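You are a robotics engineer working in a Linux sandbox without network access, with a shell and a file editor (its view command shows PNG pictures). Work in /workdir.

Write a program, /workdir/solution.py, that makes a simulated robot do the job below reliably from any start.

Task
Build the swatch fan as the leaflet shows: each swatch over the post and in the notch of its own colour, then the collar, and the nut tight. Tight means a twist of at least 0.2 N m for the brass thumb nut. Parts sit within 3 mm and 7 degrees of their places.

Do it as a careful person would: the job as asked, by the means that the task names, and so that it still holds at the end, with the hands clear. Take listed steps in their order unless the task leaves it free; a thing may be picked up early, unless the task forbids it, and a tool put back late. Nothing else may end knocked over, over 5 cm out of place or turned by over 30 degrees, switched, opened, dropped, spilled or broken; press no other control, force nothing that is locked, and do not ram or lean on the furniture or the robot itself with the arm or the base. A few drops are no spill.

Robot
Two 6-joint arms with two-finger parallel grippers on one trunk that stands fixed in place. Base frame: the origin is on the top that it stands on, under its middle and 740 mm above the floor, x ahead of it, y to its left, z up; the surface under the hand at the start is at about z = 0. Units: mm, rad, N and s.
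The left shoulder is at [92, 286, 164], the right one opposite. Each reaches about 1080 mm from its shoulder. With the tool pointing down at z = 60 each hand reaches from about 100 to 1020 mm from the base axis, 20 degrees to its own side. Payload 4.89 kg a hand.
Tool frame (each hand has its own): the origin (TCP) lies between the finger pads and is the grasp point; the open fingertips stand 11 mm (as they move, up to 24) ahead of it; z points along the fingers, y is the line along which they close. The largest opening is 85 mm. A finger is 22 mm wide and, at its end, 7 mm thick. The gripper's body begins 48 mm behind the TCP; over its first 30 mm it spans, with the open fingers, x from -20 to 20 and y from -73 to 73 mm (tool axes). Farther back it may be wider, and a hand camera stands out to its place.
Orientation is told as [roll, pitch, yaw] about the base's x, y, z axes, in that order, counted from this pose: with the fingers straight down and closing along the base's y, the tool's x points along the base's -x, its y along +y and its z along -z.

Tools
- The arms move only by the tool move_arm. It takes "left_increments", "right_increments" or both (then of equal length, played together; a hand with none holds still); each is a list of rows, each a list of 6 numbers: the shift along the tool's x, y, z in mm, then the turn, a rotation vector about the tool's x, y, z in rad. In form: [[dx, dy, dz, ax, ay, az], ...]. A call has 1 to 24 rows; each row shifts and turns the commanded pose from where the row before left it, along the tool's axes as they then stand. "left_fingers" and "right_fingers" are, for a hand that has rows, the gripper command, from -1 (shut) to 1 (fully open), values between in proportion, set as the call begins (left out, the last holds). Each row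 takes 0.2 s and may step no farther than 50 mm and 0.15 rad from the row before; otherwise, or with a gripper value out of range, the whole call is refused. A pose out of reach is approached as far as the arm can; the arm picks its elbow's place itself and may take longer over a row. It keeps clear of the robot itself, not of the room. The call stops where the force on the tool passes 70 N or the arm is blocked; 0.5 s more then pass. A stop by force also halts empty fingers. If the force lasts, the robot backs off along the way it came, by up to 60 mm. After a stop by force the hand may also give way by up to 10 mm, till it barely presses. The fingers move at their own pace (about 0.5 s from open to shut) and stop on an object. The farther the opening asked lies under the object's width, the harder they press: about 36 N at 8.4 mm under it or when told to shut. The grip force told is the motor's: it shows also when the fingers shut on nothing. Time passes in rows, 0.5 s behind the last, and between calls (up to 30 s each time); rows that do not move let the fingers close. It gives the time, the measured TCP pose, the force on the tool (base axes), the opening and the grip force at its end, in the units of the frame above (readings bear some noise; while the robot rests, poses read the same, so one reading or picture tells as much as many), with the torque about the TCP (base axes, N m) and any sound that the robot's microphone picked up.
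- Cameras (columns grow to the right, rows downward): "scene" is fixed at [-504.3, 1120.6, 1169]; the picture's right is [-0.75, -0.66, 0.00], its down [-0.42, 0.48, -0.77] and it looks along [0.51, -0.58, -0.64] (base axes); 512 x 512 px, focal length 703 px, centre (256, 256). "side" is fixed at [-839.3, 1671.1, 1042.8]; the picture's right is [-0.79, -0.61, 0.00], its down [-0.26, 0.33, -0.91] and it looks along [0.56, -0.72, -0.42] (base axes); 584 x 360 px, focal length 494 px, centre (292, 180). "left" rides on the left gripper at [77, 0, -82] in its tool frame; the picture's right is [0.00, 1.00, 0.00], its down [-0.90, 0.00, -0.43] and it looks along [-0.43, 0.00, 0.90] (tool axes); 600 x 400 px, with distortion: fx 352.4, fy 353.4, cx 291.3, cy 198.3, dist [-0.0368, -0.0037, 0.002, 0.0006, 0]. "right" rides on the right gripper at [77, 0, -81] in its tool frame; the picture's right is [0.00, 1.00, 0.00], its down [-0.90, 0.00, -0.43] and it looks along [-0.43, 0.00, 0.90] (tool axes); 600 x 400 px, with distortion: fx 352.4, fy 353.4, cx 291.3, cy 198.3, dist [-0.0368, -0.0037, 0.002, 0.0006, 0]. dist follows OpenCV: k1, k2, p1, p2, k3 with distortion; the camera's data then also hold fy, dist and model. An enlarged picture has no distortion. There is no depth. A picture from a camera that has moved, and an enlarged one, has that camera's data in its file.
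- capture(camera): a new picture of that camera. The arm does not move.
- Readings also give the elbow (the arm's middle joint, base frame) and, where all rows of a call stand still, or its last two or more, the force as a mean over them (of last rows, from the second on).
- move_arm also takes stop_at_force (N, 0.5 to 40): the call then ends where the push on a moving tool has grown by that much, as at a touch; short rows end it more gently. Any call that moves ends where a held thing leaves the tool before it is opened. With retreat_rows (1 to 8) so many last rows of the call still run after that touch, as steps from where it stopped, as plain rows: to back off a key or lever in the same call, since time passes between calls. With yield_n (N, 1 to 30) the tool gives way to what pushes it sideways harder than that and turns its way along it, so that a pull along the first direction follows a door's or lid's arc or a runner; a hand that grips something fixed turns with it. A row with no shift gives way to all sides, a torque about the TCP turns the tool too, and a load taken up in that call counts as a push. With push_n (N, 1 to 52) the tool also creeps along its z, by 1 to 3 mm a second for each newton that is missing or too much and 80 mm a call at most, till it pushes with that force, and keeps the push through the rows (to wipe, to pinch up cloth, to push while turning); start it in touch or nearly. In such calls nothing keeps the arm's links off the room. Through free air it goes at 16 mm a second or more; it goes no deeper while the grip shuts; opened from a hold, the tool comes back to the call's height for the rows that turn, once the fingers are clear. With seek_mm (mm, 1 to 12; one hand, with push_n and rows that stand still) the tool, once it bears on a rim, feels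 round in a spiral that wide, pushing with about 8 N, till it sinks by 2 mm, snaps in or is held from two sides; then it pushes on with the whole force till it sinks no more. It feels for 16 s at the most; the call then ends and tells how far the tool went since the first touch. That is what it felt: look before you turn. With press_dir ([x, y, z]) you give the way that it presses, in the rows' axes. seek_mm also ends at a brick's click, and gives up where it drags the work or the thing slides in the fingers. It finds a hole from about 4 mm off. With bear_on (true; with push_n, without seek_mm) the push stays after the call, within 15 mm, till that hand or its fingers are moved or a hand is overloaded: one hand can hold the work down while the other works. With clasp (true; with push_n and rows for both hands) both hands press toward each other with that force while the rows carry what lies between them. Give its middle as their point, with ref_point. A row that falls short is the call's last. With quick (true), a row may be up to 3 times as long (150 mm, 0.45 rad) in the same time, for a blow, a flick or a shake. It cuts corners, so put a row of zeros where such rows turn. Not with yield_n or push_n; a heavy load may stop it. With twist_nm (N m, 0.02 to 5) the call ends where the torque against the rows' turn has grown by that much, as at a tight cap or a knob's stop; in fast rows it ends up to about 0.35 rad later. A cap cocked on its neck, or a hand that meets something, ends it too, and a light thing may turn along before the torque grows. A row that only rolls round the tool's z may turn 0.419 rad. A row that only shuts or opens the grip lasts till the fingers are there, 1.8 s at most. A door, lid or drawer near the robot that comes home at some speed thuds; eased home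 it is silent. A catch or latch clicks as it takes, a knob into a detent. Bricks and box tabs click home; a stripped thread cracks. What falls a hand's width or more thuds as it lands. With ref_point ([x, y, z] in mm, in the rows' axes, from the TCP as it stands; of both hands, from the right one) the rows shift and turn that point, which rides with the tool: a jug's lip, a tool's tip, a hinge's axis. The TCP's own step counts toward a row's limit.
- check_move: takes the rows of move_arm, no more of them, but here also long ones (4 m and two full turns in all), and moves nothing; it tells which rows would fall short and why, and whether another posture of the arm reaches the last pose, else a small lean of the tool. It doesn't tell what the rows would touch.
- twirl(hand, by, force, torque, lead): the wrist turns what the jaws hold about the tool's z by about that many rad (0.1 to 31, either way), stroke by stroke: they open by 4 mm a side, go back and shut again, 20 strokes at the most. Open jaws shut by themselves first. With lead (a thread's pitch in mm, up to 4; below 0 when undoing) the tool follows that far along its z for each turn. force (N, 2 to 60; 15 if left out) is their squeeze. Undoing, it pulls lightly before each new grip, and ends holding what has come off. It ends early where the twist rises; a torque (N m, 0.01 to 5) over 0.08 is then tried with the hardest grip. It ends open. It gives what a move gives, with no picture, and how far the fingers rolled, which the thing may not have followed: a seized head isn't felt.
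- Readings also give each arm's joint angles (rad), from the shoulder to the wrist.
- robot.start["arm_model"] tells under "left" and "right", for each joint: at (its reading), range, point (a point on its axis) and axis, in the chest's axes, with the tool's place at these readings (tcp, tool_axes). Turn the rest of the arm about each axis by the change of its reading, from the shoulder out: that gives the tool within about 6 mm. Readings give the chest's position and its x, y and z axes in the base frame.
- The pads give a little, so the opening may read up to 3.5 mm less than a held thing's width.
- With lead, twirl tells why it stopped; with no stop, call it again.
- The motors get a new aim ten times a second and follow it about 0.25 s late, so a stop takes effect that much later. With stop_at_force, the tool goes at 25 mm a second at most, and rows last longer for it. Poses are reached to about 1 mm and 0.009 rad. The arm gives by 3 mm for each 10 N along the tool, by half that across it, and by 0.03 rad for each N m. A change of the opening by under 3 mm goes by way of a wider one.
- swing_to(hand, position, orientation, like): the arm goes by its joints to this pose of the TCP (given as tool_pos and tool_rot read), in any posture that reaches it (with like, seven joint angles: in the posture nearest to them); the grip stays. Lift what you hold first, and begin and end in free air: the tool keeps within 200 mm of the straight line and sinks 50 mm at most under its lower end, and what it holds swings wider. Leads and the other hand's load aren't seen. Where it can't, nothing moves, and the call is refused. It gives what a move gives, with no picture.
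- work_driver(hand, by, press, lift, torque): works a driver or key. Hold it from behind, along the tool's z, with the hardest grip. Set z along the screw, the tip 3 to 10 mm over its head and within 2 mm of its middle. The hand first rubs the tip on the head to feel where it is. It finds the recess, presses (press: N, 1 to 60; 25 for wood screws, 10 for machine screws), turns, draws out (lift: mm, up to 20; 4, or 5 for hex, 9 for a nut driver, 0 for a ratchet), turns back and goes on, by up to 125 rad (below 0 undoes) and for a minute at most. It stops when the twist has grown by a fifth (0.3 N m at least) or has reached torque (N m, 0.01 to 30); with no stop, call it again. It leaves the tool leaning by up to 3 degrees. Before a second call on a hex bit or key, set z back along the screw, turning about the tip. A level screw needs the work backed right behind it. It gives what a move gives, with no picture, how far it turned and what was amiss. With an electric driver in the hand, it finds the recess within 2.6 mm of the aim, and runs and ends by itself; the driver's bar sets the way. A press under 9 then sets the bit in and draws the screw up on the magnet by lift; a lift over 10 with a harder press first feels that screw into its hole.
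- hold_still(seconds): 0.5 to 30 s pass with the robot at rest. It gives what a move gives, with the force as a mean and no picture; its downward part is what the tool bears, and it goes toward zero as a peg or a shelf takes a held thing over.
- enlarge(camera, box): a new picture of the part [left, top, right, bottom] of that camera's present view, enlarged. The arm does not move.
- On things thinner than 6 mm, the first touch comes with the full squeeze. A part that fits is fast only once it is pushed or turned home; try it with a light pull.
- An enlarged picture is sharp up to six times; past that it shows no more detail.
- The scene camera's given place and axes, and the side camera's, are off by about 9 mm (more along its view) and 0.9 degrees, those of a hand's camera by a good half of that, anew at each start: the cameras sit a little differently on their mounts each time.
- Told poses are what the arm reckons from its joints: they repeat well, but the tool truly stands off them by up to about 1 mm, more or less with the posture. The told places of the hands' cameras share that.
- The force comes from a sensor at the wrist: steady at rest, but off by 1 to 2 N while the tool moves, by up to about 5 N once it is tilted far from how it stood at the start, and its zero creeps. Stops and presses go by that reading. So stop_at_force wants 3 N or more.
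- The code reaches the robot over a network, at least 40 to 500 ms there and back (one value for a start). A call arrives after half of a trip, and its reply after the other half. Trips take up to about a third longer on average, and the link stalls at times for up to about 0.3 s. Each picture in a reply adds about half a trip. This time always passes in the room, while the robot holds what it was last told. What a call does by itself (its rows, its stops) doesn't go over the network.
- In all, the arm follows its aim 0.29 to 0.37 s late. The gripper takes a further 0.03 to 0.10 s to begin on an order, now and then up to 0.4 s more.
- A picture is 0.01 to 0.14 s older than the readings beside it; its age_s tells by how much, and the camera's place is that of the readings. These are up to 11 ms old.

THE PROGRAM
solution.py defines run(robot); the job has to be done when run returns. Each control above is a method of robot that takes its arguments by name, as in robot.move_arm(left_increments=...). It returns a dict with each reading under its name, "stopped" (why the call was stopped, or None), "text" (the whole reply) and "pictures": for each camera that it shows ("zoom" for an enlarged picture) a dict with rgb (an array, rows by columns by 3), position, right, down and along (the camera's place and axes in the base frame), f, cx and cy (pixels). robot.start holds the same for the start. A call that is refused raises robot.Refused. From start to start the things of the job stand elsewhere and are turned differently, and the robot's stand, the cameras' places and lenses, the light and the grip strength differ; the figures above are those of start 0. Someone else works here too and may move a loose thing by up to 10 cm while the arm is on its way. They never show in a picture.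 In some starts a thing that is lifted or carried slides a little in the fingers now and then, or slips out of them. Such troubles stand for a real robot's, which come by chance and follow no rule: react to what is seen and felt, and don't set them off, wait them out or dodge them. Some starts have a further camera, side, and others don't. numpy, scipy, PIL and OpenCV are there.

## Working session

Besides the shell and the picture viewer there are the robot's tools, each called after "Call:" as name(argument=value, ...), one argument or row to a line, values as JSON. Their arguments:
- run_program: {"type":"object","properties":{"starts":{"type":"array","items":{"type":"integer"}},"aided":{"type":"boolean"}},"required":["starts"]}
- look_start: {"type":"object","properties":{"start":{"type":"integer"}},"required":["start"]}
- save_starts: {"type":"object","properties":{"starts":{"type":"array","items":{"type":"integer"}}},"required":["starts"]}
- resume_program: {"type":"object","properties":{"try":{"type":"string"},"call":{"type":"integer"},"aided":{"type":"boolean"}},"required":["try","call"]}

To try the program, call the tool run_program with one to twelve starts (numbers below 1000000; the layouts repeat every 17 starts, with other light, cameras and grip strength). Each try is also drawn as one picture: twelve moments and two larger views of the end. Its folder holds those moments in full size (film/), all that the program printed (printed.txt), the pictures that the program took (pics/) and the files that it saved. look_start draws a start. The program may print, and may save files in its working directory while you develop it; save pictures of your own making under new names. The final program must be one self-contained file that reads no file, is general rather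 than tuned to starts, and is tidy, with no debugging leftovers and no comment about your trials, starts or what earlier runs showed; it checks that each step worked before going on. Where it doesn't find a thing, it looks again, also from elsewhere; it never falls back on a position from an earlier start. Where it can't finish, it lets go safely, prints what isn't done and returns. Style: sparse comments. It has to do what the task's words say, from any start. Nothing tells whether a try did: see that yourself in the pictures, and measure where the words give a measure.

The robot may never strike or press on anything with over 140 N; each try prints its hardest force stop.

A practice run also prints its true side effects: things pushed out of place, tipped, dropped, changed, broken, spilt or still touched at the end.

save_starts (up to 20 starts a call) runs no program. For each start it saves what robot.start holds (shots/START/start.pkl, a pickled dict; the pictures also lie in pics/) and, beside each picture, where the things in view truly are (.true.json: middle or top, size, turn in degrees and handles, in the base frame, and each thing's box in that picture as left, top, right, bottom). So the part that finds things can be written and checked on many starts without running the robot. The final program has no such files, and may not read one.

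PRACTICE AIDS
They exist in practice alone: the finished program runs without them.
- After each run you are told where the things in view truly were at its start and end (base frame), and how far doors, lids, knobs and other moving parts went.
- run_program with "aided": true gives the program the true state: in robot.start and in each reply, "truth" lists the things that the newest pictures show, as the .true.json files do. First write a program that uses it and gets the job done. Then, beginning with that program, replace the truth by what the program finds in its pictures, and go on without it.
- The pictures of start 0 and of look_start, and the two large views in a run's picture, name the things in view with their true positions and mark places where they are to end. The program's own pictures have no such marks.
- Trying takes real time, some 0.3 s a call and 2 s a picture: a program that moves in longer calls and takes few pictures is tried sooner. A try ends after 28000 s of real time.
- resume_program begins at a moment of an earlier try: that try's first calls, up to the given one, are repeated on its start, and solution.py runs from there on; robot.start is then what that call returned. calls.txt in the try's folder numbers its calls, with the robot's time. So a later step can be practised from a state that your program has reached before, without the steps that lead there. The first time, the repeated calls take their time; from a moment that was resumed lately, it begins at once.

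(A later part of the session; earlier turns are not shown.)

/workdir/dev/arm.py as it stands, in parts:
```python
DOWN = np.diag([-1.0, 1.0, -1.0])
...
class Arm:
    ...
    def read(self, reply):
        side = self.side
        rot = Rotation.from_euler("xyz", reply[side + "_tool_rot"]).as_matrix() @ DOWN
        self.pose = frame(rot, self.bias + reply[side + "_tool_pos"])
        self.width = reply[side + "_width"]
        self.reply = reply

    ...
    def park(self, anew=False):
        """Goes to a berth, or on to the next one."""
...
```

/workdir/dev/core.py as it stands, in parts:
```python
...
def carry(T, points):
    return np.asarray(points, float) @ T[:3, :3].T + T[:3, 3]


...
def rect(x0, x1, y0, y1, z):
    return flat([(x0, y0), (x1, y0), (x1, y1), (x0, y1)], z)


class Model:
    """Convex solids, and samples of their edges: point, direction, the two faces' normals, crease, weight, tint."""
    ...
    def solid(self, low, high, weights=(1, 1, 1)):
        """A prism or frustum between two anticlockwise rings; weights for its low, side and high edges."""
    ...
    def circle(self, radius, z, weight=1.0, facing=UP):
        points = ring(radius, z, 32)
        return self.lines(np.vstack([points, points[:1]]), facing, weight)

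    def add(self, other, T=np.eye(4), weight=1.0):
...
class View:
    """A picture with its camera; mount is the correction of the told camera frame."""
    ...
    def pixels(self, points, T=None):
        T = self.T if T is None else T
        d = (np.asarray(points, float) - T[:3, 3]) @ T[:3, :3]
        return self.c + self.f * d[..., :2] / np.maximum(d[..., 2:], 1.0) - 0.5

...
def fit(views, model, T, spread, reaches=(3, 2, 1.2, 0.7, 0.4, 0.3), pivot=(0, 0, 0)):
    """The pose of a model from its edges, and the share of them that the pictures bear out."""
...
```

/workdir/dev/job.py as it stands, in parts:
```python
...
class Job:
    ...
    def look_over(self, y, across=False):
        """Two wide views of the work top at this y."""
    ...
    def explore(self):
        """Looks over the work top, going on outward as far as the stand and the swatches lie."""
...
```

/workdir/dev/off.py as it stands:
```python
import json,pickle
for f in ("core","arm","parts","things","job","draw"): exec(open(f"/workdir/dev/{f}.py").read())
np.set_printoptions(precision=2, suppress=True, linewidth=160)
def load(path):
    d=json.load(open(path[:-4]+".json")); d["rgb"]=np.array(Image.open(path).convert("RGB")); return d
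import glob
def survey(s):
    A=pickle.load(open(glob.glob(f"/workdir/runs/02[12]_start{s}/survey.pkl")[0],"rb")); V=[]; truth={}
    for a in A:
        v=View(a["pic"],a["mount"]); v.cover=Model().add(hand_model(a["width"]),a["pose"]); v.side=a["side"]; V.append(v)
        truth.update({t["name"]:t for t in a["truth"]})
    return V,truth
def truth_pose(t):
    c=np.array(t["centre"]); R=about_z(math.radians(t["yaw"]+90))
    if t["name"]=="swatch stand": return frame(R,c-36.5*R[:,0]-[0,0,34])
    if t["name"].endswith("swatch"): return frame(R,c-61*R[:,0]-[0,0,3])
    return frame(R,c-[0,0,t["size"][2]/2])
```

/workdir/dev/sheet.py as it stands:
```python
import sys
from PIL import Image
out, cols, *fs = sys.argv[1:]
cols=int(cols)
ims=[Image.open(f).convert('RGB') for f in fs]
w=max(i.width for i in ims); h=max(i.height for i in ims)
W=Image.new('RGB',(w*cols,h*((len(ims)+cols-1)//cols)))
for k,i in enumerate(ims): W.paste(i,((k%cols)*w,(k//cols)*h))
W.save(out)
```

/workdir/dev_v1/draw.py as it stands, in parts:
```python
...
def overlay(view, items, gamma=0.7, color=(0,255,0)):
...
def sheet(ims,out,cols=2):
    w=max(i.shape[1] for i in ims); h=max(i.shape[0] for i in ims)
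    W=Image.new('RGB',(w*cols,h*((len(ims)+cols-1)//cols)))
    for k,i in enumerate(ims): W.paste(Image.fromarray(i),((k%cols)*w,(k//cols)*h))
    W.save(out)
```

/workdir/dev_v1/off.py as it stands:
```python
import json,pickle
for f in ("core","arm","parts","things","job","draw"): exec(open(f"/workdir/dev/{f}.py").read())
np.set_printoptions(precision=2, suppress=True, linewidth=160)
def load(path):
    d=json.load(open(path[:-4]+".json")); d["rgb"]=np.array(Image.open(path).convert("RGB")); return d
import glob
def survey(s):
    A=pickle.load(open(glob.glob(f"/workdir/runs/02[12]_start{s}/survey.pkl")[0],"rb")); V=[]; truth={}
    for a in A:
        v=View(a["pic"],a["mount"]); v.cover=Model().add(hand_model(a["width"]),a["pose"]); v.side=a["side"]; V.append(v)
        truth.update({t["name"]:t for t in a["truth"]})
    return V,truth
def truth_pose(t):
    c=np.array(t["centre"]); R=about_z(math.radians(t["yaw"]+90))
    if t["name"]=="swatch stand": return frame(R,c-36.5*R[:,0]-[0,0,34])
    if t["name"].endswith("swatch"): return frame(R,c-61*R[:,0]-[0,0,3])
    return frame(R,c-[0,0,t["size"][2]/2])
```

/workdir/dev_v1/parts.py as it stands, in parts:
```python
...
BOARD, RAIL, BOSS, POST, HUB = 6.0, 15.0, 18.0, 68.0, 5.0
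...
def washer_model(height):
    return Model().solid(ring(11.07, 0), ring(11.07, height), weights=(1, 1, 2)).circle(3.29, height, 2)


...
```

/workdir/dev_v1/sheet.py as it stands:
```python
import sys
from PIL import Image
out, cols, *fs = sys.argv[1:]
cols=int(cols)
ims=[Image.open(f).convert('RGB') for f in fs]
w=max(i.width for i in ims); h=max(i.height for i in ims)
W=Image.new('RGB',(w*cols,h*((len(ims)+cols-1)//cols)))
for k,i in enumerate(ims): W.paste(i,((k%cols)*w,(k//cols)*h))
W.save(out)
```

Call:
run_program(
  starts=[12,3,5,11],
  aided=true,
)

```text
start 12: the program ran to its end; ended at 593 s after 381 calls; force stops 0; side effects: none; picture: runs/032_start12/film.png
truly, at the start (base frame, mm): swatch stand middle [297.0, 10.0, 40.0], turned 30.0 degrees; red swatch middle [337.0, -214.0, 18.0], turned -88.0 degrees; orange swatch middle [322.0, 226.0, 18.0], turned -88.0 degrees; yellow swatch middle [341.0, -334.0, 18.0], turned -88.0 degrees; green swatch middle [320.0, 286.0, 18.0], turned -88.0 degrees; blue swatch middle [339.0, -274.0, 18.0], turned -88.0 degrees; purple swatch middle [324.0, 166.0, 18.0], turned -88.0 degrees; steel collar middle [154.0, 181.0, 10.0], turned 140.0 degrees; brass thumb nut middle [393.0, -173.0, 13.0], turned -13.0 degrees; swatch fan leaflet middle [593.0, -76.0, 133.0], turned -91.0 degrees; grey work board middle [299.0, -25.0, 8.0], turned -88.0 degrees
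truly, at the end (base frame, mm): swatch stand middle [297.0, 10.0, 40.0], turned 30.0 degrees; red swatch middle [228.0, -5.0, 25.0], turned 80.0 degrees; orange swatch middle [264.0, 223.0, 18.0], turned -91.0 degrees; yellow swatch middle [257.0, 53.0, 31.0], turned -154.0 degrees; green swatch middle [265.0, 286.0, 18.0], turned -88.0 degrees; blue swatch middle [317.0, 85.0, 37.0], turned -2.0 degrees; purple swatch middle [267.0, 164.0, 18.0], turned -90.0 degrees; steel collar middle [371.0, -53.0, 10.0], turned -7.0 degrees; brass thumb nut middle [234.0, -173.0, 13.0], turned -45.0 degrees; grey work board middle [299.0, -25.0, 8.0], turned -88.0 degrees; swatch fan leaflet middle [593.0, -76.0, 133.0], turned -91.0 degrees; folded purple t-shirt middle [222.0, 758.0, 29.0], turned -89.0 degrees
]
[242 368s] #17 match blue swatch x1 q=0.82 [ 276.86 -275.51   17.5 ] [-0.01 -0.02  1.93] err [-1.17  0.54  2.52] cpu 0.3
[245 374s] #18 match blue swatch x2 q=0.71 [ 276.76 -275.36   15.7 ] [0.32 0.8  1.81] err [-1.23  0.55 -0.15] cpu 0.3
[247 374s] plan blue swatch right [30.   0.  22.9] [0. 0. 0.] twist -0.01 cpu 0.1
[251 382s] #19 approach blue swatch q=0.79 moved [0.08 0.02 0.43] [-0.02 -0.2   0.01]
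[255 390s]    holding 11.9 grip N 24.8
[276 427s] blue swatch {'name': 'blue swatch', 'centre': [316.0, 77.0, 39.0], 'size': [22.0, 144.0, 6.0], 'yaw': -1.0, 'tilt': 25, 'foot_top_z': [6.0, 73.0]} from [315.87  33.55 104.02]
[279 430s] #20 match purple swatch x1 q=0.63 [262.09 165.59  15.98] [-0.04 -0.01  1.92] err [-0.95  1.64  0.99] cpu 0.3
[282 436s] #21 match purple swatch x2 q=0.59 [262.17 165.12  14.02] [-0.51  0.09  1.89] err [-0.86  1.15 -1.09] cpu 0.4
[284 436s] plan purple swatch left [30.   0.  22.9] [0. 0. 0.] twist 0.46 cpu 0.1
[288 446s] #22 approach purple swatch q=0.80 moved [ 0.23 -0.38  0.54] [ 0.07 -0.05  0.11]
[292 453s]    holding 11.9 grip N 25.1
[310 478s] purple swatch {'name': 'purple swatch', 'centre': [267.0, 164.0, 18.0], 'size': [22.0, 144.0, 6.0], 'yaw': -90.0, 'tilt': 0, 'foot_top_z': [15.0, 22.0]} from [234.   164.75  95.  ]
[313 482s] #23 match collar x1 q=0.89 [153.54 182.24   6.12] [-0.01 -0.02  0.  ] err [-0.46  1.24  0.12] cpu 0.1
[317 489s] #24 match collar x2 q=0.88 [154.07 182.36   4.4 ] [ 0.98 -0.34  0.  ] err [ 0.05  1.29 -1.6 ] cpu 0.1
[319 489s] plan collar left [ 0.    0.   25.23] [  0.   0. -30.] twist 0.14 cpu 0.2
[323 499s] #25 approach collar q=0.95 moved [ 0.09 -0.32  1.22] [-0.37  0.06 -0.  ]
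[327 506s]    holding 21.6 grip N 24.5
[347 541s] collar {'name': 'steel collar', 'centre': [371.0, -53.0, 10.0], 'size': [22.0, 22.0, 8.0], 'yaw': -7.0, 'tilt': 180, 'foot_top_z': [6.0, 14.0]} from [349.84 -40.91 106.52]
[350 544s] #26 match nut x1 q=0.61 [ 392.59 -172.59    5.88] [-0.02  0.07  2.49] err [-0.4   0.41 -0.62] cpu 0.1
[353 550s] #27 match nut x2 q=0.67 [ 392.36 -172.43    6.34] [ 0.18 -0.08  2.3 ] err [-0.65  0.55 -0.16] cpu 0.1
[355 550s] plan nut right [ 0.   0.  26.6] [ 0.  0. 30.] twist 0.25 cpu 0.2
[359 560s] #28 approach nut q=0.87 moved [0.07 0.14 0.45] [-0.1   0.1   0.15]
[363 567s]    holding 25.9 grip N 25.3
[381 593s] nut {'name': 'brass thumb nut', 'centre': [234.0, -173.0, 13.0], 'size': [26.0, 26.0, 13.0], 'yaw': -45.0, 'tilt': 0, 'foot_top_z': [6.0, 19.0]} from [ 234.   -172.29   95.  ]

start 3: the program ran to its end; ended at 572 s after 334 calls; force stops 0; side effects: none; picture: runs/032_start3/film.png
truly, at the start (base frame, mm): swatch stand middle [191.0, -17.0, 39.0], turned 15.0 degrees; red swatch middle [386.0, -161.0, 18.0], turned -92.0 degrees; orange swatch middle [403.0, 279.0, 18.0], turned -92.0 degrees; yellow swatch middle [381.0, -280.0, 18.0], turned -92.0 degrees; green swatch middle [405.0, 339.0, 18.0], turned -92.0 degrees; blue swatch middle [383.0, -220.0, 18.0], turned -92.0 degrees; purple swatch middle [401.0, 219.0, 18.0], turned -92.0 degrees; steel collar middle [496.0, 99.0, 10.0], turned 120.0 degrees; brass thumb nut middle [426.0, -332.0, 13.0], turned -173.0 degrees; swatch fan leaflet middle [645.0, 51.0, 133.0], turned -91.0 degrees; grey work board middle [362.0, 31.0, 8.0], turned -92.0 degrees
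truly, at the end (base frame, mm): swatch stand middle [191.0, -17.0, 39.0], turned 15.0 degrees; red swatch middle [106.0, -8.0, 15.0], turned -115.0 degrees; orange swatch middle [314.0, 282.0, 16.0], turned -90.0 degrees; yellow swatch middle [153.0, 55.0, 24.0], turned 22.0 degrees; green swatch middle [316.0, 341.0, 16.0], turned -90.0 degrees; blue swatch middle [226.0, 49.0, 35.0], turned 166.0 degrees; purple swatch middle [316.0, 222.0, 16.0], turned -90.0 degrees; steel collar middle [278.0, -117.0, 10.0], turned 98.0 degrees; brass thumb nut middle [286.0, -331.0, 13.0], turned -135.0 degrees; grey work board middle [362.0, 31.0, 8.0], turned -92.0 degrees; folded purple t-shirt middle [271.0, 808.0, 29.0], turned -89.0 degrees
] #15 match blue swatch x1 q=0.87 [ 324.28 -217.79   13.24] [ 0.   -0.02 -2.28] err [ 2.23 -0.22 -1.73] cpu 0.3
[199 344s] #16 match blue swatch x2 q=0.60 [ 324.17 -217.82   17.39] [ 1.   -0.16 -2.21] err [ 2.11 -0.22  2.54] cpu 0.3
[201 344s] plan blue swatch right [30.   0.  22.9] [0. 0. 0.] twist -0.24 cpu 0.1
[205 353s] #17 approach blue swatch q=0.82 moved [ 0.23 -0.03 -5.38] [-0.14 -0.07 -0.18]
[209 361s]    holding 12.0 grip N 21.3
[227 389s] blue swatch {'name': 'blue swatch', 'centre': [224.0, 42.0, 38.0], 'size': [22.0, 144.0, 6.0], 'yaw': 167.0, 'tilt': 154, 'foot_top_z': [3.0, 72.0]} from [210.95   1.04 103.6 ]
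[232 399s] #18 match purple swatch x1 q=0.88 [340.02 221.75  15.45] [ 0.01 -0.01 -2.32] err [-0.03  0.29  0.47] cpu 0.3
[235 406s] #19 match purple swatch x2 q=0.70 [340.05 221.72  13.03] [ 0.88 -0.21 -2.23] err [-0.01  0.3  -1.77] cpu 0.3
[237 406s] plan purple swatch left [30.   0.  22.9] [0. 0. 0.] twist 0.17 cpu 0.1
[241 415s] #20 approach purple swatch q=0.80 moved [0.62 0.45 1.26] [-0.17  0.04  0.08]
[245 423s]    holding 12.0 grip N 21.8
[263 450s] purple swatch {'name': 'purple swatch', 'centre': [316.0, 222.0, 16.0], 'size': [22.0, 144.0, 6.0], 'yaw': -90.0, 'tilt': 5, 'foot_top_z': [6.0, 26.0]} from [285.78 222.12  95.  ]
[266 454s] #21 match collar x1 q=0.84 [496.54  99.74   4.77] [ 0.04  0.01 -0.  ] err [ 0.54  0.73 -1.23] cpu 0.1
[269 460s] #22 match collar x2 q=0.50 [496.2   99.31   4.07] [ 0.7  0.4 -0. ] err [ 0.23  0.26 -1.93] cpu 1.4
[271 460s] plan collar left [-4.55  2.63 24.57] [ -3.75 -13.99 -29.84] twist -0.15 cpu 0.1
[275 471s] #23 approach collar q=0.84 moved [0.82 0.66 1.15] [-0.41 -0.17 -0.  ]
[279 479s]    holding 21.2 grip N 22.0
[299 515s] collar {'name': 'steel collar', 'centre': [278.0, -117.0, 10.0], 'size': [22.0, 22.0, 8.0], 'yaw': 98.0, 'tilt': 180, 'foot_top_z': [6.0, 14.0]} from [219.93 -74.07 106.49]
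[302 519s] #24 match nut x1 q=0.63 [ 428.27 -332.02    2.4 ] [-0.03  0.1  -7.82] err [ 2.28 -0.02 -4.1 ] cpu 0.1
[305 525s] #25 match nut x2 q=0.55 [ 426.07 -331.47    8.53] [ 2.51  1.97 -8.65] err [0.28 0.23 2.02] cpu 1.3
[307 525s] plan nut right [ 0.   0.  26.6] [  0.   0. -30.] twist -0.52 cpu 0.1
[310 534s] #26 approach nut q=0.79 moved [ 0.04 -0.43 -3.07] [-0.37 -0.37  0.69]
[314 542s]    holding 26.0 grip N 21.4
[334 572s] nut {'name': 'brass thumb nut', 'centre': [286.0, -331.0, 13.0], 'size': [26.0, 26.0, 13.0], 'yaw': -135.0, 'tilt': 0, 'foot_top_z': [6.0, 19.0]} from [ 285.78 -331.76   95.  ]

start 5: the program ran to its end; ended at 499 s after 293 calls; force stops 0; side effects: none; picture: runs/032_start5/film.png
truly, at the start (base frame, mm): swatch stand middle [327.0, 49.0, 40.0], turned -6.0 degrees; red swatch middle [399.0, -220.0, 18.0], turned -90.0 degrees; orange swatch middle [399.0, 220.0, 18.0], turned -90.0 degrees; yellow swatch middle [399.0, -340.0, 18.0], turned -90.0 degrees; green swatch middle [399.0, 280.0, 18.0], turned -90.0 degrees; blue swatch middle [399.0, -280.0, 18.0], turned -90.0 degrees; purple swatch middle [399.0, 160.0, 18.0], turned -90.0 degrees; steel collar middle [458.0, 51.0, 10.0], turned 171.0 degrees; brass thumb nut middle [140.0, -57.0, 7.0], turned 131.0 degrees; grey work board middle [368.0, -30.0, 8.0], turned -90.0 degrees; swatch fan leaflet middle [635.0, 5.0, 133.0], turned -89.0 degrees
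truly, at the end (base frame, mm): swatch stand middle [327.0, 49.0, 40.0], turned -6.0 degrees; red swatch middle [269.0, 69.0, 27.0], turned 51.0 degrees; orange swatch middle [328.0, 221.0, 17.0], turned -93.0 degrees; yellow swatch middle [314.0, 114.0, 31.0], turned 9.0 degrees; green swatch middle [327.0, 280.0, 17.0], turned -90.0 degrees; blue swatch middle [381.0, 94.0, 41.0], turned -35.0 degrees; purple swatch middle [331.0, 165.0, 17.0], turned -132.0 degrees; steel collar middle [377.0, -65.0, 10.0], turned 125.0 degrees; brass thumb nut middle [278.0, -58.0, 13.0], turned 80.0 degrees; grey work board middle [368.0, -30.0, 8.0], turned -90.0 degrees; swatch fan leaflet middle [635.0, 5.0, 133.0], turned -89.0 degrees; folded purple t-shirt middle [272.0, 758.0, 29.0], turned -89.0 degrees
s] #15 match blue swatch x1 q=0.53 [ 338.26 -280.07   17.24] [0.03 0.01 0.06] err [ 0.26 -0.01  2.23] cpu 0.3
[173 296s] #16 match blue swatch x2 q=0.59 [ 337.97 -279.8    14.75] [ 0.33  0.93 -0.14] err [ 0.01  0.04 -1.24] cpu 0.3
[175 296s] plan blue swatch right [30.   0.  22.9] [0. 0. 0.] twist -0.02 cpu 0.1
[179 304s] #17 approach blue swatch q=0.64 moved [0.21 0.16 1.7 ] [ 0.02 -0.12 -0.  ]
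[183 312s]    holding 12.0 grip N 39.4
[203 348s] blue swatch {'name': 'blue swatch', 'centre': [376.0, 86.0, 44.0], 'size': [22.0, 144.0, 6.0], 'yaw': -37.0, 'tilt': 21, 'foot_top_z': [15.0, 72.0]} from [355.39  57.19 103.33]
[206 351s] #18 match purple swatch x1 q=0.69 [337.75 160.85  14.82] [-0.07 -0.01  0.06] err [-0.25  0.91 -0.17] cpu 0.3
[209 358s] #19 match purple swatch x2 q=0.67 [337.81 160.53  13.08] [-0.65  0.37  0.02] err [-0.17  0.57 -2.31] cpu 0.3
[211 358s] plan purple swatch left [30.   0.  22.9] [0. 0. 0.] twist 0.35 cpu 0.1
[215 368s] #20 approach purple swatch q=0.85 moved [ 0.04 -0.08  1.47] [ 0.1  -0.12  0.19]
[219 375s]    holding 12.0 grip N 39.8
[237 402s] purple swatch {'name': 'purple swatch', 'centre': [331.0, 164.0, 18.0], 'size': [22.0, 144.0, 6.0], 'yaw': -127.0, 'tilt': 2, 'foot_top_z': [13.0, 23.0]} from [297.43 160.46  95.  ]
[240 406s] #21 match collar x1 q=0.75 [457.7   51.63   5.04] [0.04 0.02 0.  ] err [-0.3   0.63 -0.96] cpu 0.1
[243 412s] #22 match collar x2 q=0.81 [457.97  51.75   4.06] [ 1.01  0.15 -0.  ] err [-0.02  0.68 -1.94] cpu 0.1
[245 412s] plan collar left [ 0.    0.   25.23] [  0.   0. -30.] twist -0.02 cpu 0.2
[249 421s] #23 approach collar q=0.95 moved [-0.09 -0.09  1.22] [-0.4  -0.05 -0.  ]
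[253 429s]    holding 20.3 grip N 39.9
[273 463s] collar {'name': 'steel collar', 'centre': [377.0, -65.0, 10.0], 'size': [22.0, 22.0, 8.0], 'yaw': 125.0, 'tilt': 0, 'foot_top_z': [6.0, 14.0]} from [355.12 -10.49 106.12]
[276 467s] #24 match nut x1 q=0.42 [141.55 -55.37  -5.13] [ 0.02 -0.01 -3.84] err [ 1.55  1.63 -5.63] cpu 0.7
[280 475s] #25 match nut x2 q=0.53 [140.66 -56.79   0.18] [-0.76  0.03 -3.93] err [ 0.67  0.3  -0.32] cpu 0.1
[282 475s] plan nut right [ 0.   0.  26.6] [ 0.  0. 60.] twist -0.01 cpu 0.3
[286 485s] #26 approach nut q=0.79 moved [-0.36  0.08  0.6 ] [ 0.18  0.04 -0.15]
[290 493s]    holding 24.7 grip N 39.1
[292 497s] STOP move_arm stopped in row 17 (right hand): the held thing left the tool; the commanded pose is now the measured one
[292 497s] setback nut Setback('the nut slipped out of the fingers')

start 11: the program ran to its end; ended at 563 s after 345 calls; force stops 0; side effects: none; picture: runs/032_start11/film.png
truly, at the start (base frame, mm): swatch stand middle [267.0, -37.0, 40.0], turned -180.0 degrees; red swatch middle [374.0, -277.0, 18.0], turned -90.0 degrees; orange swatch middle [372.0, 163.0, 18.0], turned -90.0 degrees; yellow swatch middle [375.0, -397.0, 18.0], turned -90.0 degrees; green swatch middle [372.0, 223.0, 18.0], turned -90.0 degrees; blue swatch middle [375.0, -337.0, 18.0], turned -90.0 degrees; purple swatch middle [373.0, 103.0, 18.0], turned -90.0 degrees; steel collar middle [450.0, -55.0, 10.0], turned 180.0 degrees; brass thumb nut middle [460.0, -211.0, 13.0], turned -106.0 degrees; swatch fan leaflet middle [624.0, -97.0, 133.0], turned -85.0 degrees; grey work board middle [342.0, -87.0, 8.0], turned -90.0 degrees
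truly, at the end (base frame, mm): swatch stand middle [267.0, -37.0, 40.0], turned -180.0 degrees; red swatch middle [338.0, -59.0, 24.0], turned -130.0 degrees; orange swatch middle [372.0, 163.0, 18.0], turned -90.0 degrees; yellow swatch middle [291.0, -91.0, 32.0], turned 16.0 degrees; green swatch middle [306.0, 222.0, 18.0], turned -90.0 degrees; blue swatch middle [205.0, -105.0, 30.0], turned 149.0 degrees; purple swatch middle [305.0, 103.0, 18.0], turned -88.0 degrees; steel collar middle [294.0, 62.0, 10.0], turned 104.0 degrees; brass thumb nut middle [273.0, -211.0, 13.0], turned -126.0 degrees; grey work board middle [342.0, -87.0, 8.0], turned -90.0 degrees; folded purple t-shirt middle [272.0, 708.0, 29.0], turned -89.0 degrees; swatch fan leaflet middle [624.0, -97.0, 133.0], turned -85.0 degrees
5  95.  ]
[202 330s] #22 match blue swatch x1 q=0.82 [ 312.98 -337.31   17.28] [-0.01 -0.01  0.32] err [-1.02  0.04  2.29] cpu 0.3
[205 336s] #23 match blue swatch x2 q=0.73 [ 313.26 -337.22   15.44] [-0.03 -0.57  0.29] err [-0.78  0.08  1.04] cpu 0.3
[207 336s] plan blue swatch right [30.   0.  22.9] [0. 0. 0.] twist 0.19 cpu 0.1
[211 344s] #24 approach blue swatch q=0.76 moved [-0.01 -0.05  0.37] [ 0.02  0.04 -0.08]
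[215 352s]    holding 11.9 grip N 32.3
[236 383s] blue swatch {'name': 'blue swatch', 'centre': [205.0, -103.0, 31.0], 'size': [22.0, 144.0, 6.0], 'yaw': 147.0, 'tilt': 23, 'foot_top_z': [0.0, 62.0]} from [239.8  -46.93 103.41]
[241 393s] #25 match purple swatch x1 q=0.43 [310.64 102.95  15.96] [-0.01  0.    0.34] err [-1.36  0.31  0.96] cpu 1.3
[244 400s] #26 match purple swatch x2 q=0.43 [311.03 103.01  12.81] [-0.57 -0.23 -0.26] err [-0.98 -0.23 -1.94] cpu 2.0
[246 400s] plan purple swatch left [30.   0.  22.9] [0. 0. 0.] twist 0.52 cpu 0.1
[249 409s] #27 approach purple swatch q=0.58 moved [-0.38 -0.39  1.51] [0.04 0.08 0.57]
[253 416s]    holding 11.9 grip N 31.1
[271 441s] purple swatch {'name': 'purple swatch', 'centre': [305.0, 103.0, 18.0], 'size': [22.0, 144.0, 6.0], 'yaw': -88.0, 'tilt': 7, 'foot_top_z': [6.0, 29.0]} from [273.1  102.64  95.  ]
[276 451s] #28 match collar x1 q=0.78 [450.01 -54.6    6.2 ] [ 0.03 -0.02 -0.  ] err [0.01 0.4  0.2 ] cpu 0.1
[279 457s] #29 match collar x2 q=0.83 [450.08 -54.62   5.91] [-0.37 -0.07 -0.  ] err [ 0.07  0.41 -0.09] cpu 0.1
[281 457s] plan collar right [ 0.    0.   25.23] [ 0.  0. 30.] twist 0.02 cpu 0.2
[285 466s] #30 approach collar q=0.91 moved [0.1  0.17 0.45] [ 0.12 -0.01  0.  ]
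[289 473s]    holding 21.2 grip N 32.4
[309 507s] collar {'name': 'steel collar', 'centre': [294.0, 62.0, 10.0], 'size': [22.0, 22.0, 8.0], 'yaw': 104.0, 'tilt': 180, 'foot_top_z': [6.0, 14.0]} from [287.23  34.7  105.09]
[314 516s] #31 match nut x1 q=0.63 [ 459.88 -210.59    5.28] [-0.01  0.06 -0.82] err [-0.11  0.41 -1.22] cpu 0.1
[317 522s] #32 match nut x2 q=0.73 [ 459.54 -210.54    6.2 ] [-0.18 -0.05 -1.05] err [-0.46  0.48 -0.3 ] cpu 0.1
[319 522s] plan nut right [ 0.   0.  26.6] [0. 0. 0.] twist -0.20 cpu 0.2
[323 530s] #33 approach nut q=0.82 moved [-0.1   0.04  0.65] [0.06 0.11 0.22]
[327 538s]    holding 25.2 grip N 31.8
[345 563s] nut {'name': 'brass thumb nut', 'centre': [273.0, -211.0, 13.0], 'size': [26.0, 26.0, 13.0], 'yaw': -126.0, 'tilt': 0, 'foot_top_z': [6.0, 19.0]} from [ 273.1 -210.5   95. ]
```

```bash
cd /workdir
cp /tmp/reach.py dev/mock.py; grep -hE "'tilt'|setback|explored|find |STOP|camera" runs/032_start*/printed.txt | sed "s/'name': '[a-z ]*', //; s/'size': \[[0-9., ]*\], //" | cut -c1-400;  python3 dev/sheet.py /tmp/a.jpg 1 runs/032_start12/drop_{0,1,2,4}.jpg
```

```text
[11 14s] camera right 0.94 [ 0.21  5.45 -5.98] [0.25 0.06 0.09]
[22 26s] camera left 0.84 [ 0.44  1.15 -2.92] [ 0.07  0.51 -0.05]
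[28 30s] camera left 0.84 [ 0.44  1.15 -2.92] [ 0.07  0.51 -0.05]
[29 30s] find 4 views [('collar', 'err [-0.51  0.87 -0.01]'), ('nut', 'err [-0.01  0.57 -0.5 ]')] cpu 9.0
[29 30s] explored [('stand', 'err [ 0.04 -2.29 -5.05]'), ('red swatch', 'err [0.1  1.13 1.59]'), ('orange swatch', 'err [0.28 0.37 0.64]'), ('yellow swatch', 'err [-0.73 -0.84 -2.19]'), ('green swatch', 'err [-1.2  -0.98 -0.2 ]'), ('blue swatch', 'err [-2.78  1.72  0.  ]'), ('purple swatch', 'err [-0.11 -0.2  -2.88]')] [-399.  224.] [(304, 495), (209, 495)]
[34 50s] camera left 0.87 [ 0.68  1.08 -2.9 ] [ 0.02  0.4  -0.  ]
[74 118s] red swatch {'centre': [337.0, -58.0, 25.0], 'yaw': -130.0, 'tilt': 12, 'foot_top_z': [6.0, 43.0]} from [308.71 -34.5  103.35]
[108 177s] find 4 views [('orange swatch', 'err [-1.07 -2.06  0.39]')] cpu 0.8
[122 200s] setback orange swatch Setback('the orange swatch is no longer where it was')
[161 263s] yellow swatch {'centre': [292.0, -91.0, 32.0], 'yaw': 16.0, 'tilt': 124, 'foot_top_z': [-2.0, 67.0]} from [276.78 -53.37 103.32]
[197 321s] green swatch {'centre': [306.0, 222.0, 18.0], 'yaw': -90.0, 'tilt': 7, 'foot_top_z': [6.0, 29.0]} from [273.1  222.75  95.  ]
[236 383s] blue swatch {'centre': [205.0, -103.0, 31.0], 'yaw': 147.0, 'tilt': 23, 'foot_top_z': [0.0, 62.0]} from [239.8  -46.93 103.41]
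[271 441s] purple swatch {'centre': [305.0, 103.0, 18.0], 'yaw': -88.0, 'tilt': 7, 'foot_top_z': [6.0, 29.0]} from [273.1  102.64  95.  ]
[309 507s] collar {'centre': [294.0, 62.0, 10.0], 'yaw': 104.0, 'tilt': 180, 'foot_top_z': [6.0, 14.0]} from [287.23  34.7  105.09]
[345 563s] nut {'centre': [273.0, -211.0, 13.0], 'yaw': -126.0, 'tilt': 0, 'foot_top_z': [6.0, 19.0]} from [ 273.1 -210.5   95. ]
[11 15s] camera right 0.99 [0.83 1.33 8.32] [-0.32 -0.44  0.14]
[22 26s] camera left 1.0 [-0.23 -4.21 -1.45] [ 0.17 -0.2   0.38]
[26 30s] find 4 views [('collar', 'err [-0.68  2.48 -0.  ]'), ('nut', 'err [-0.61  0.34 -0.5 ]')] cpu 7.8
[26 30s] explored [('stand', 'err [-0.08  4.13 -6.01]'), ('red swatch', 'err [-2.02  2.45 -2.91]'), ('orange swatch', 'err [-2.8   0.35 -0.07]'), ('yellow swatch', 'err [-2.28  2.66  1.72]'), ('green swatch', 'err [-0.92 -0.38 -1.06]'), ('blue swatch', 'err [-1.96  2.45  0.39]'), ('purple swatch', 'err [-1.    3.41  0.6 ]')] [-334.  287.] [(367, 451), (144, 451)]
[123 173s] red swatch {'centre': [232.0, -6.0, 26.0], 'yaw': 79.0, 'tilt': 13, 'foot_top_z': [6.0, 46.0]} from [262.37 -10.59 104.24]
[160 234s] orange swatch {'centre': [264.0, 223.0, 18.0], 'yaw': -91.0, 'tilt': 0, 'foot_top_z': [15.0, 22.0]} from [234.   224.82  95.  ]
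[201 306s] yellow swatch {'centre': [257.0, 53.0, 31.0], 'yaw': -154.0, 'tilt': 158, 'foot_top_z': [2.0, 60.0]} from [280.76  20.99 104.31]
[237 359s] green swatch {'centre': [265.0, 286.0, 18.0], 'yaw': -88.0, 'tilt': 0, 'foot_top_z': [15.0, 22.0]} from [234.   284.94  95.  ]
[276 427s] blue swatch {'centre': [316.0, 77.0, 39.0], 'yaw': -1.0, 'tilt': 25, 'foot_top_z': [6.0, 73.0]} from [315.87  33.55 104.02]
[310 478s] purple swatch {'centre': [267.0, 164.0, 18.0], 'yaw': -90.0, 'tilt': 0, 'foot_top_z': [15.0, 22.0]} from [234.   164.75  95.  ]
[347 541s] collar {'centre': [371.0, -53.0, 10.0], 'yaw': -7.0, 'tilt': 180, 'foot_top_z': [6.0, 14.0]} from [349.84 -40.91 106.52]
[381 593s] nut {'centre': [234.0, -173.0, 13.0], 'yaw': -45.0, 'tilt': 0, 'foot_top_z': [6.0, 19.0]} from [ 234.   -172.29   95.  ]
[11 16s] camera right 0.97 [ -0.12  -2.82 -12.23] [-0.06 -0.25  0.14]
[22 29s] camera left 0.96 [-2.43 -2.68 -4.41] [ 0.24 -0.12  0.17]
[26 34s] find 4 views [('collar', 'err [ 1.15 -2.36  0.  ]'), ('nut', 'err [ 0.72  1.51 -0.5 ]')] cpu 8.5
[26 34s] explored [('stand', 'err [ 0.72 -3.68 -5.15]'), ('red swatch', 'err [ 0.73  0.98 -0.79]'), ('orange swatch', 'err [-1.91  0.73 -1.05]'), ('yellow swatch', 'err [1.2  2.08 1.29]'), ('green swatch', 'err [-1.19 -2.16  1.57]'), ('blue swatch', 'err [ 0.69  1.78 -0.89]'), ('purple swatch', 'err [-1.86 -0.78 -1.48]')] [-279.  341.] [(422, 515), (89, 515)]
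[74 135s] red swatch {'centre': [109.0, -8.0, 15.0], 'yaw': -117.0, 'tilt': 168, 'foot_top_z': [-3.0, 34.0]} from [147.3  -28.37  99.85]
[111 197s] orange swatch {'centre': [314.0, 282.0, 16.0], 'yaw': -90.0, 'tilt': 5, 'foot_top_z': [6.0, 26.0]} from [285.78 282.22  95.  ]
[151 264s] yellow swatch {'centre': [159.0, 46.0, 26.0], 'yaw': 18.0, 'tilt': 19, 'foot_top_z': [-1.0, 53.0]} from [173.92  -2.89 101.62]
[191 329s] green swatch {'centre': [316.0, 341.0, 16.0], 'yaw': -90.0, 'tilt': 5, 'foot_top_z': [6.0, 25.0]} from [285.78 342.11  95.  ]
[227 389s] blue swatch {'centre': [224.0, 42.0, 38.0], 'yaw': 167.0, 'tilt': 154, 'foot_top_z': [3.0, 72.0]} from [210.95   1.04 103.6 ]
[263 450s] purple swatch {'centre': [316.0, 222.0, 16.0], 'yaw': -90.0, 'tilt': 5, 'foot_top_z': [6.0, 26.0]} from [285.78 222.12  95.  ]
[299 515s] collar {'centre': [278.0, -117.0, 10.0], 'yaw': 98.0, 'tilt': 180, 'foot_top_z': [6.0, 14.0]} from [219.93 -74.07 106.49]
[334 572s] nut {'centre': [286.0, -331.0, 13.0], 'yaw': -135.0, 'tilt': 0, 'foot_top_z': [6.0, 19.0]} from [ 285.78 -331.76   95.  ]
[11 15s] camera right 0.95 [ 0.31 -2.18 -6.59] [-0.07  0.19 -0.57]
[22 26s] camera left 0.96 [ 1.39 -1.42 -4.68] [0.1  0.36 0.45]
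[26 31s] find 4 views [('collar', 'err [-0.6   0.56  0.  ]'), ('nut', 'err [1.39 5.68 5.5 ]')] cpu 5.9
[26 31s] explored [('stand', 'err [ 0.75  0.96 -5.17]'), ('red swatch', 'err [-0.57  0.18  1.01]'), ('orange swatch', 'err [-2.48 -0.32 -2.17]'), ('yellow swatch', 'err [-0.44  1.02  0.83]'), ('green swatch', 'err [-0.65  2.08 -2.63]'), ('blue swatch', 'err [-0.16 -0.71 -2.35]'), ('purple swatch', 'err [ 0.63  0.59 -2.9 ]')] [-339.  283.] [(363, 520), (149, 520)]
[53 93s] STOP move_arm stopped in row 1 (right hand): the held thing left the tool; the commanded pose is now the measured one
[53 93s] setback red swatch Setback('the red swatch slipped out of the fingers')
[91 156s] orange swatch {'centre': [329.0, 220.0, 17.0], 'yaw': -90.0, 'tilt': 6, 'foot_top_z': [6.0, 28.0]} from [297.43 220.88  95.  ]
[131 228s] yellow swatch {'centre': [317.0, 111.0, 34.0], 'yaw': 21.0, 'tilt': 33, 'foot_top_z': [2.0, 66.0]} from [320.    67.4  103.62]
[165 281s] green swatch {'centre': [327.0, 280.0, 17.0], 'yaw': -90.0, 'tilt': 6, 'foot_top_z': [6.0, 28.0]} from [297.43 280.68  95.  ]
[203 348s] blue swatch {'centre': [376.0, 86.0, 44.0], 'yaw': -37.0, 'tilt': 21, 'foot_top_z': [15.0, 72.0]} from [355.39  57.19 103.33]
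[237 402s] purple swatch {'centre': [331.0, 164.0, 18.0], 'yaw': -127.0, 'tilt': 2, 'foot_top_z': [13.0, 23.0]} from [297.43 160.46  95.  ]
[273 463s] collar {'centre': [377.0, -65.0, 10.0], 'yaw': 125.0, 'tilt': 0, 'foot_top_z': [6.0, 14.0]} from [355.12 -10.49 106.12]
[292 497s] STOP move_arm stopped in row 17 (right hand): the held thing left the tool; the commanded pose is now the measured one
[292 497s] setback nut Setback('the nut slipped out of the fingers')
```

View /tmp/a.jpg

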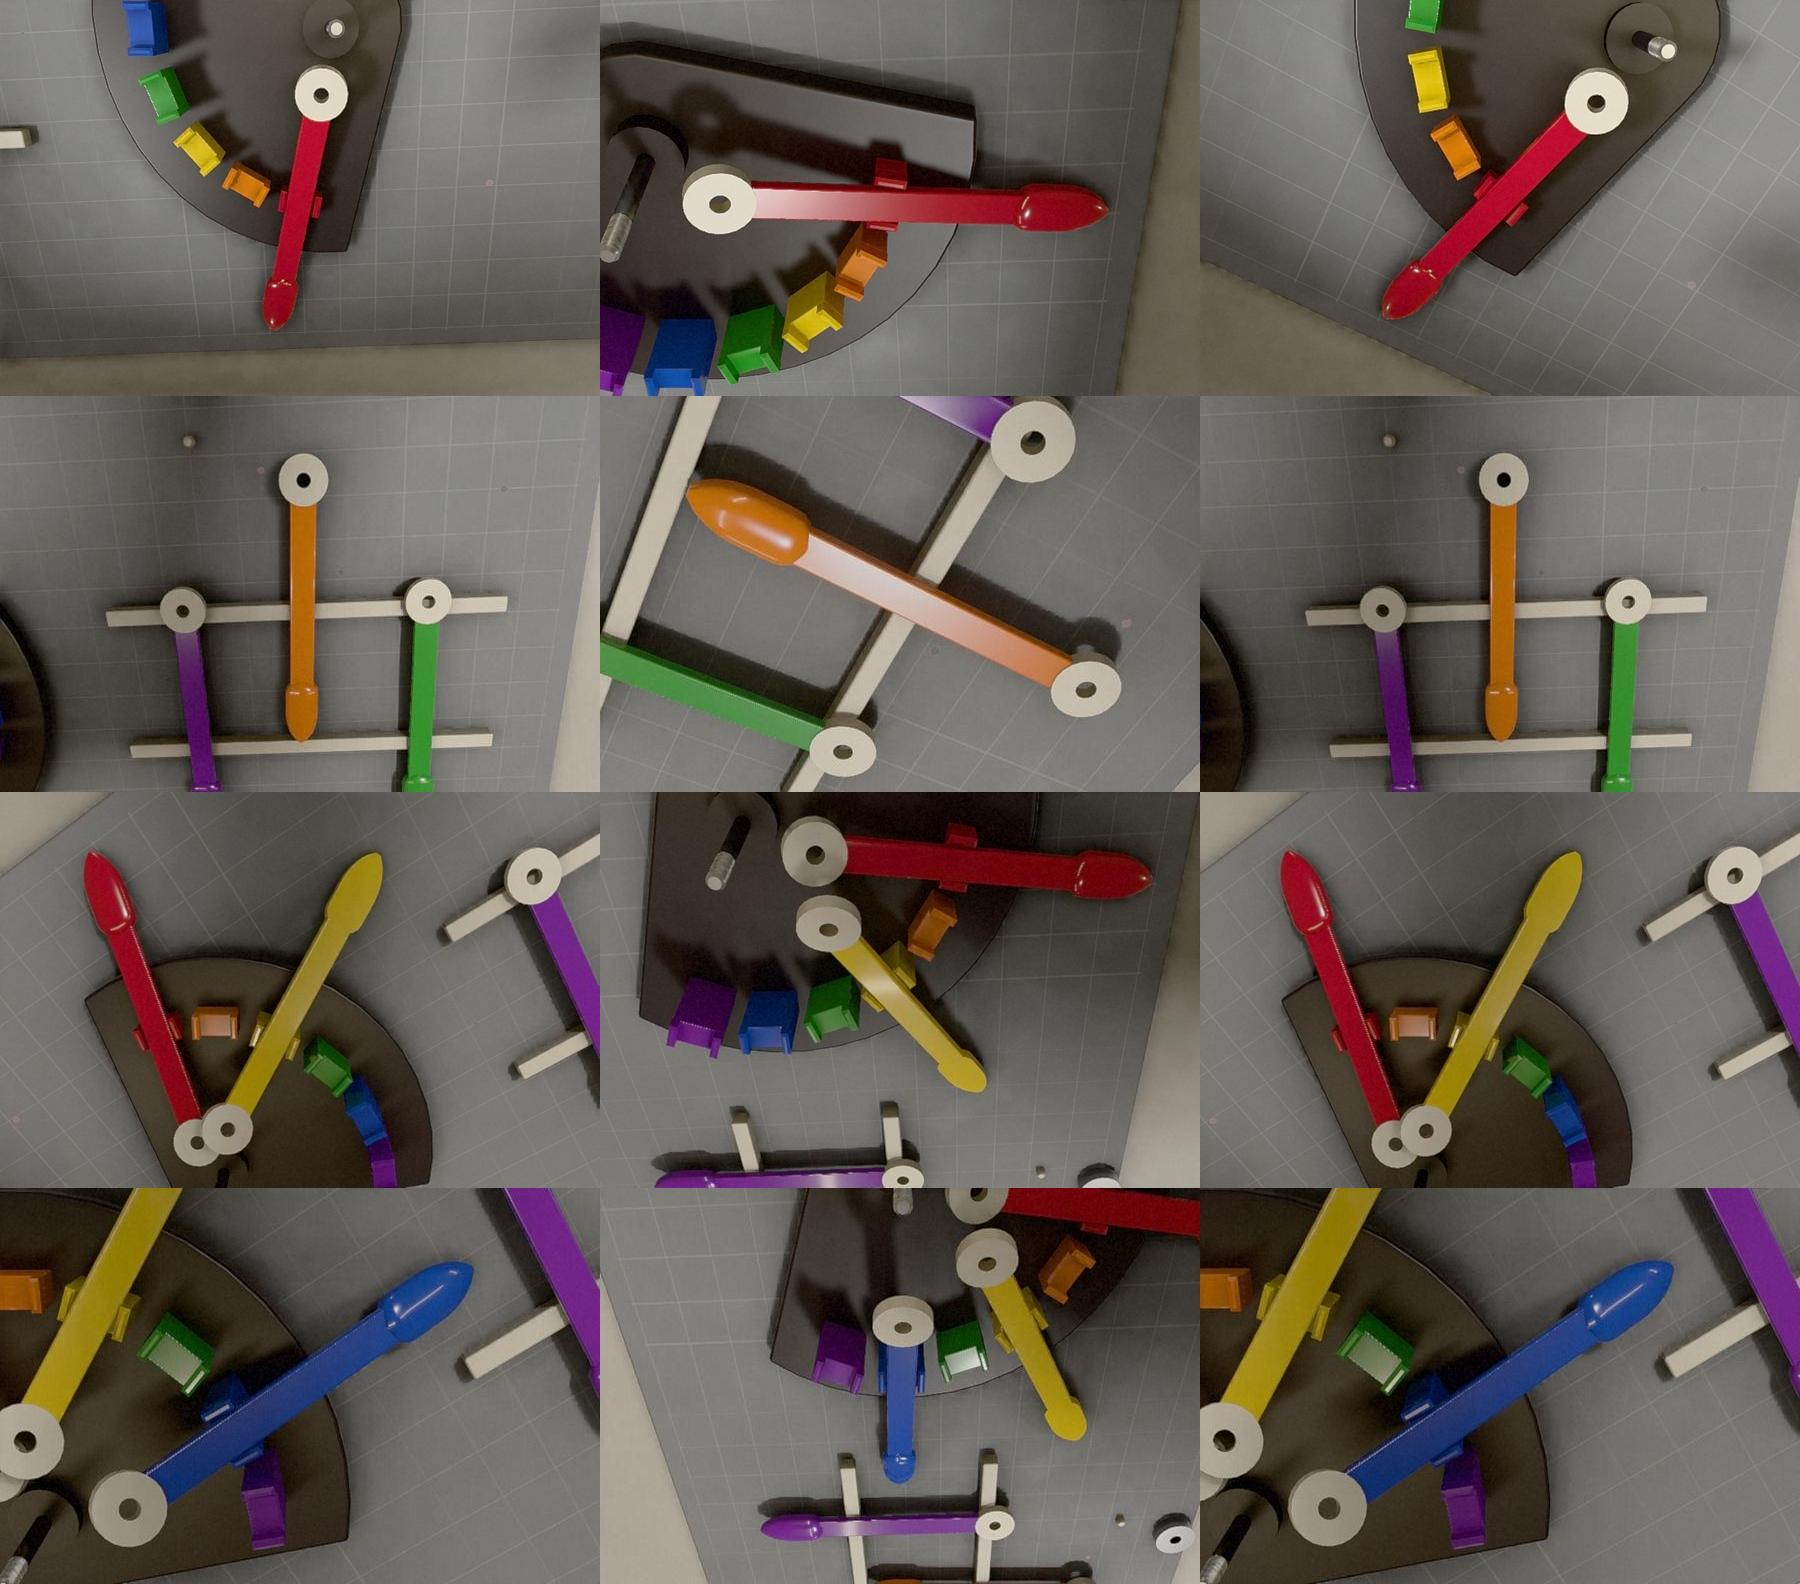

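```bash
cd /workdir
cat >> dev/off.py <<'EOF'
def unpack(d):
    v=View.__new__(View); v.__dict__.update({k:x for k,x in d.items() if k!="solids"}); v.cover=Model(); v.cover.solids=list(d["solids"])
    v.smooth=cv2.GaussianBlur(np.sqrt(v.rgb.astype(np.float32)/255+0.01),(0,0),0.9); v.others=Model(); return v
EOF
cat > /tmp/shape.py <<'EOF'
exec(open('/workdir/dev/off.py').read())
from scipy.optimize import least_squares
shape,T0=pickle.load(open('/workdir/runs/032_start12/shape.pkl','rb')); print(len(shape))
V=[(unpack(a),unpack(b)) for a,b in shape]
hub=washer_model(HUB)
stem=Model().solid(rect(14,92,-5.9,5.9,0.5),rect(14,92,-5.9,5.9,4.4),weights=(1,0,1))
T,q=fit([b for a,b in V],Model().add(hub).add(stem),T0,[4,4,4,.05,.05,.05]); print(T,q)
ims=[]
for a,b in V:
    im=overlay(a,[]); 
    for x in (95,100,110,120,130,135):
        for z,c in ((0,(0,255,0)),(5,(0,255,255))):
            for y in (-8,0,8):
                u,v=a.pixels(carry(T,(x,y,z))); cv2.circle(im,(int(u),int(v)),2,c,-1)
    ims.append(im)
sheet(ims,'/tmp/a.jpg',3); pickle.dump(T,open('/tmp/T.pkl','wb'))
EOF
python3 /tmp/shape.py
```

```text
12
[[   1.     -0.03    0.01  274.86]
 [   0.03    1.      0.01 -215.27]
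 [  -0.01   -0.01    1.     15.68]
 [   0.      0.      0.      1.  ]] 0.5797538278796148
```

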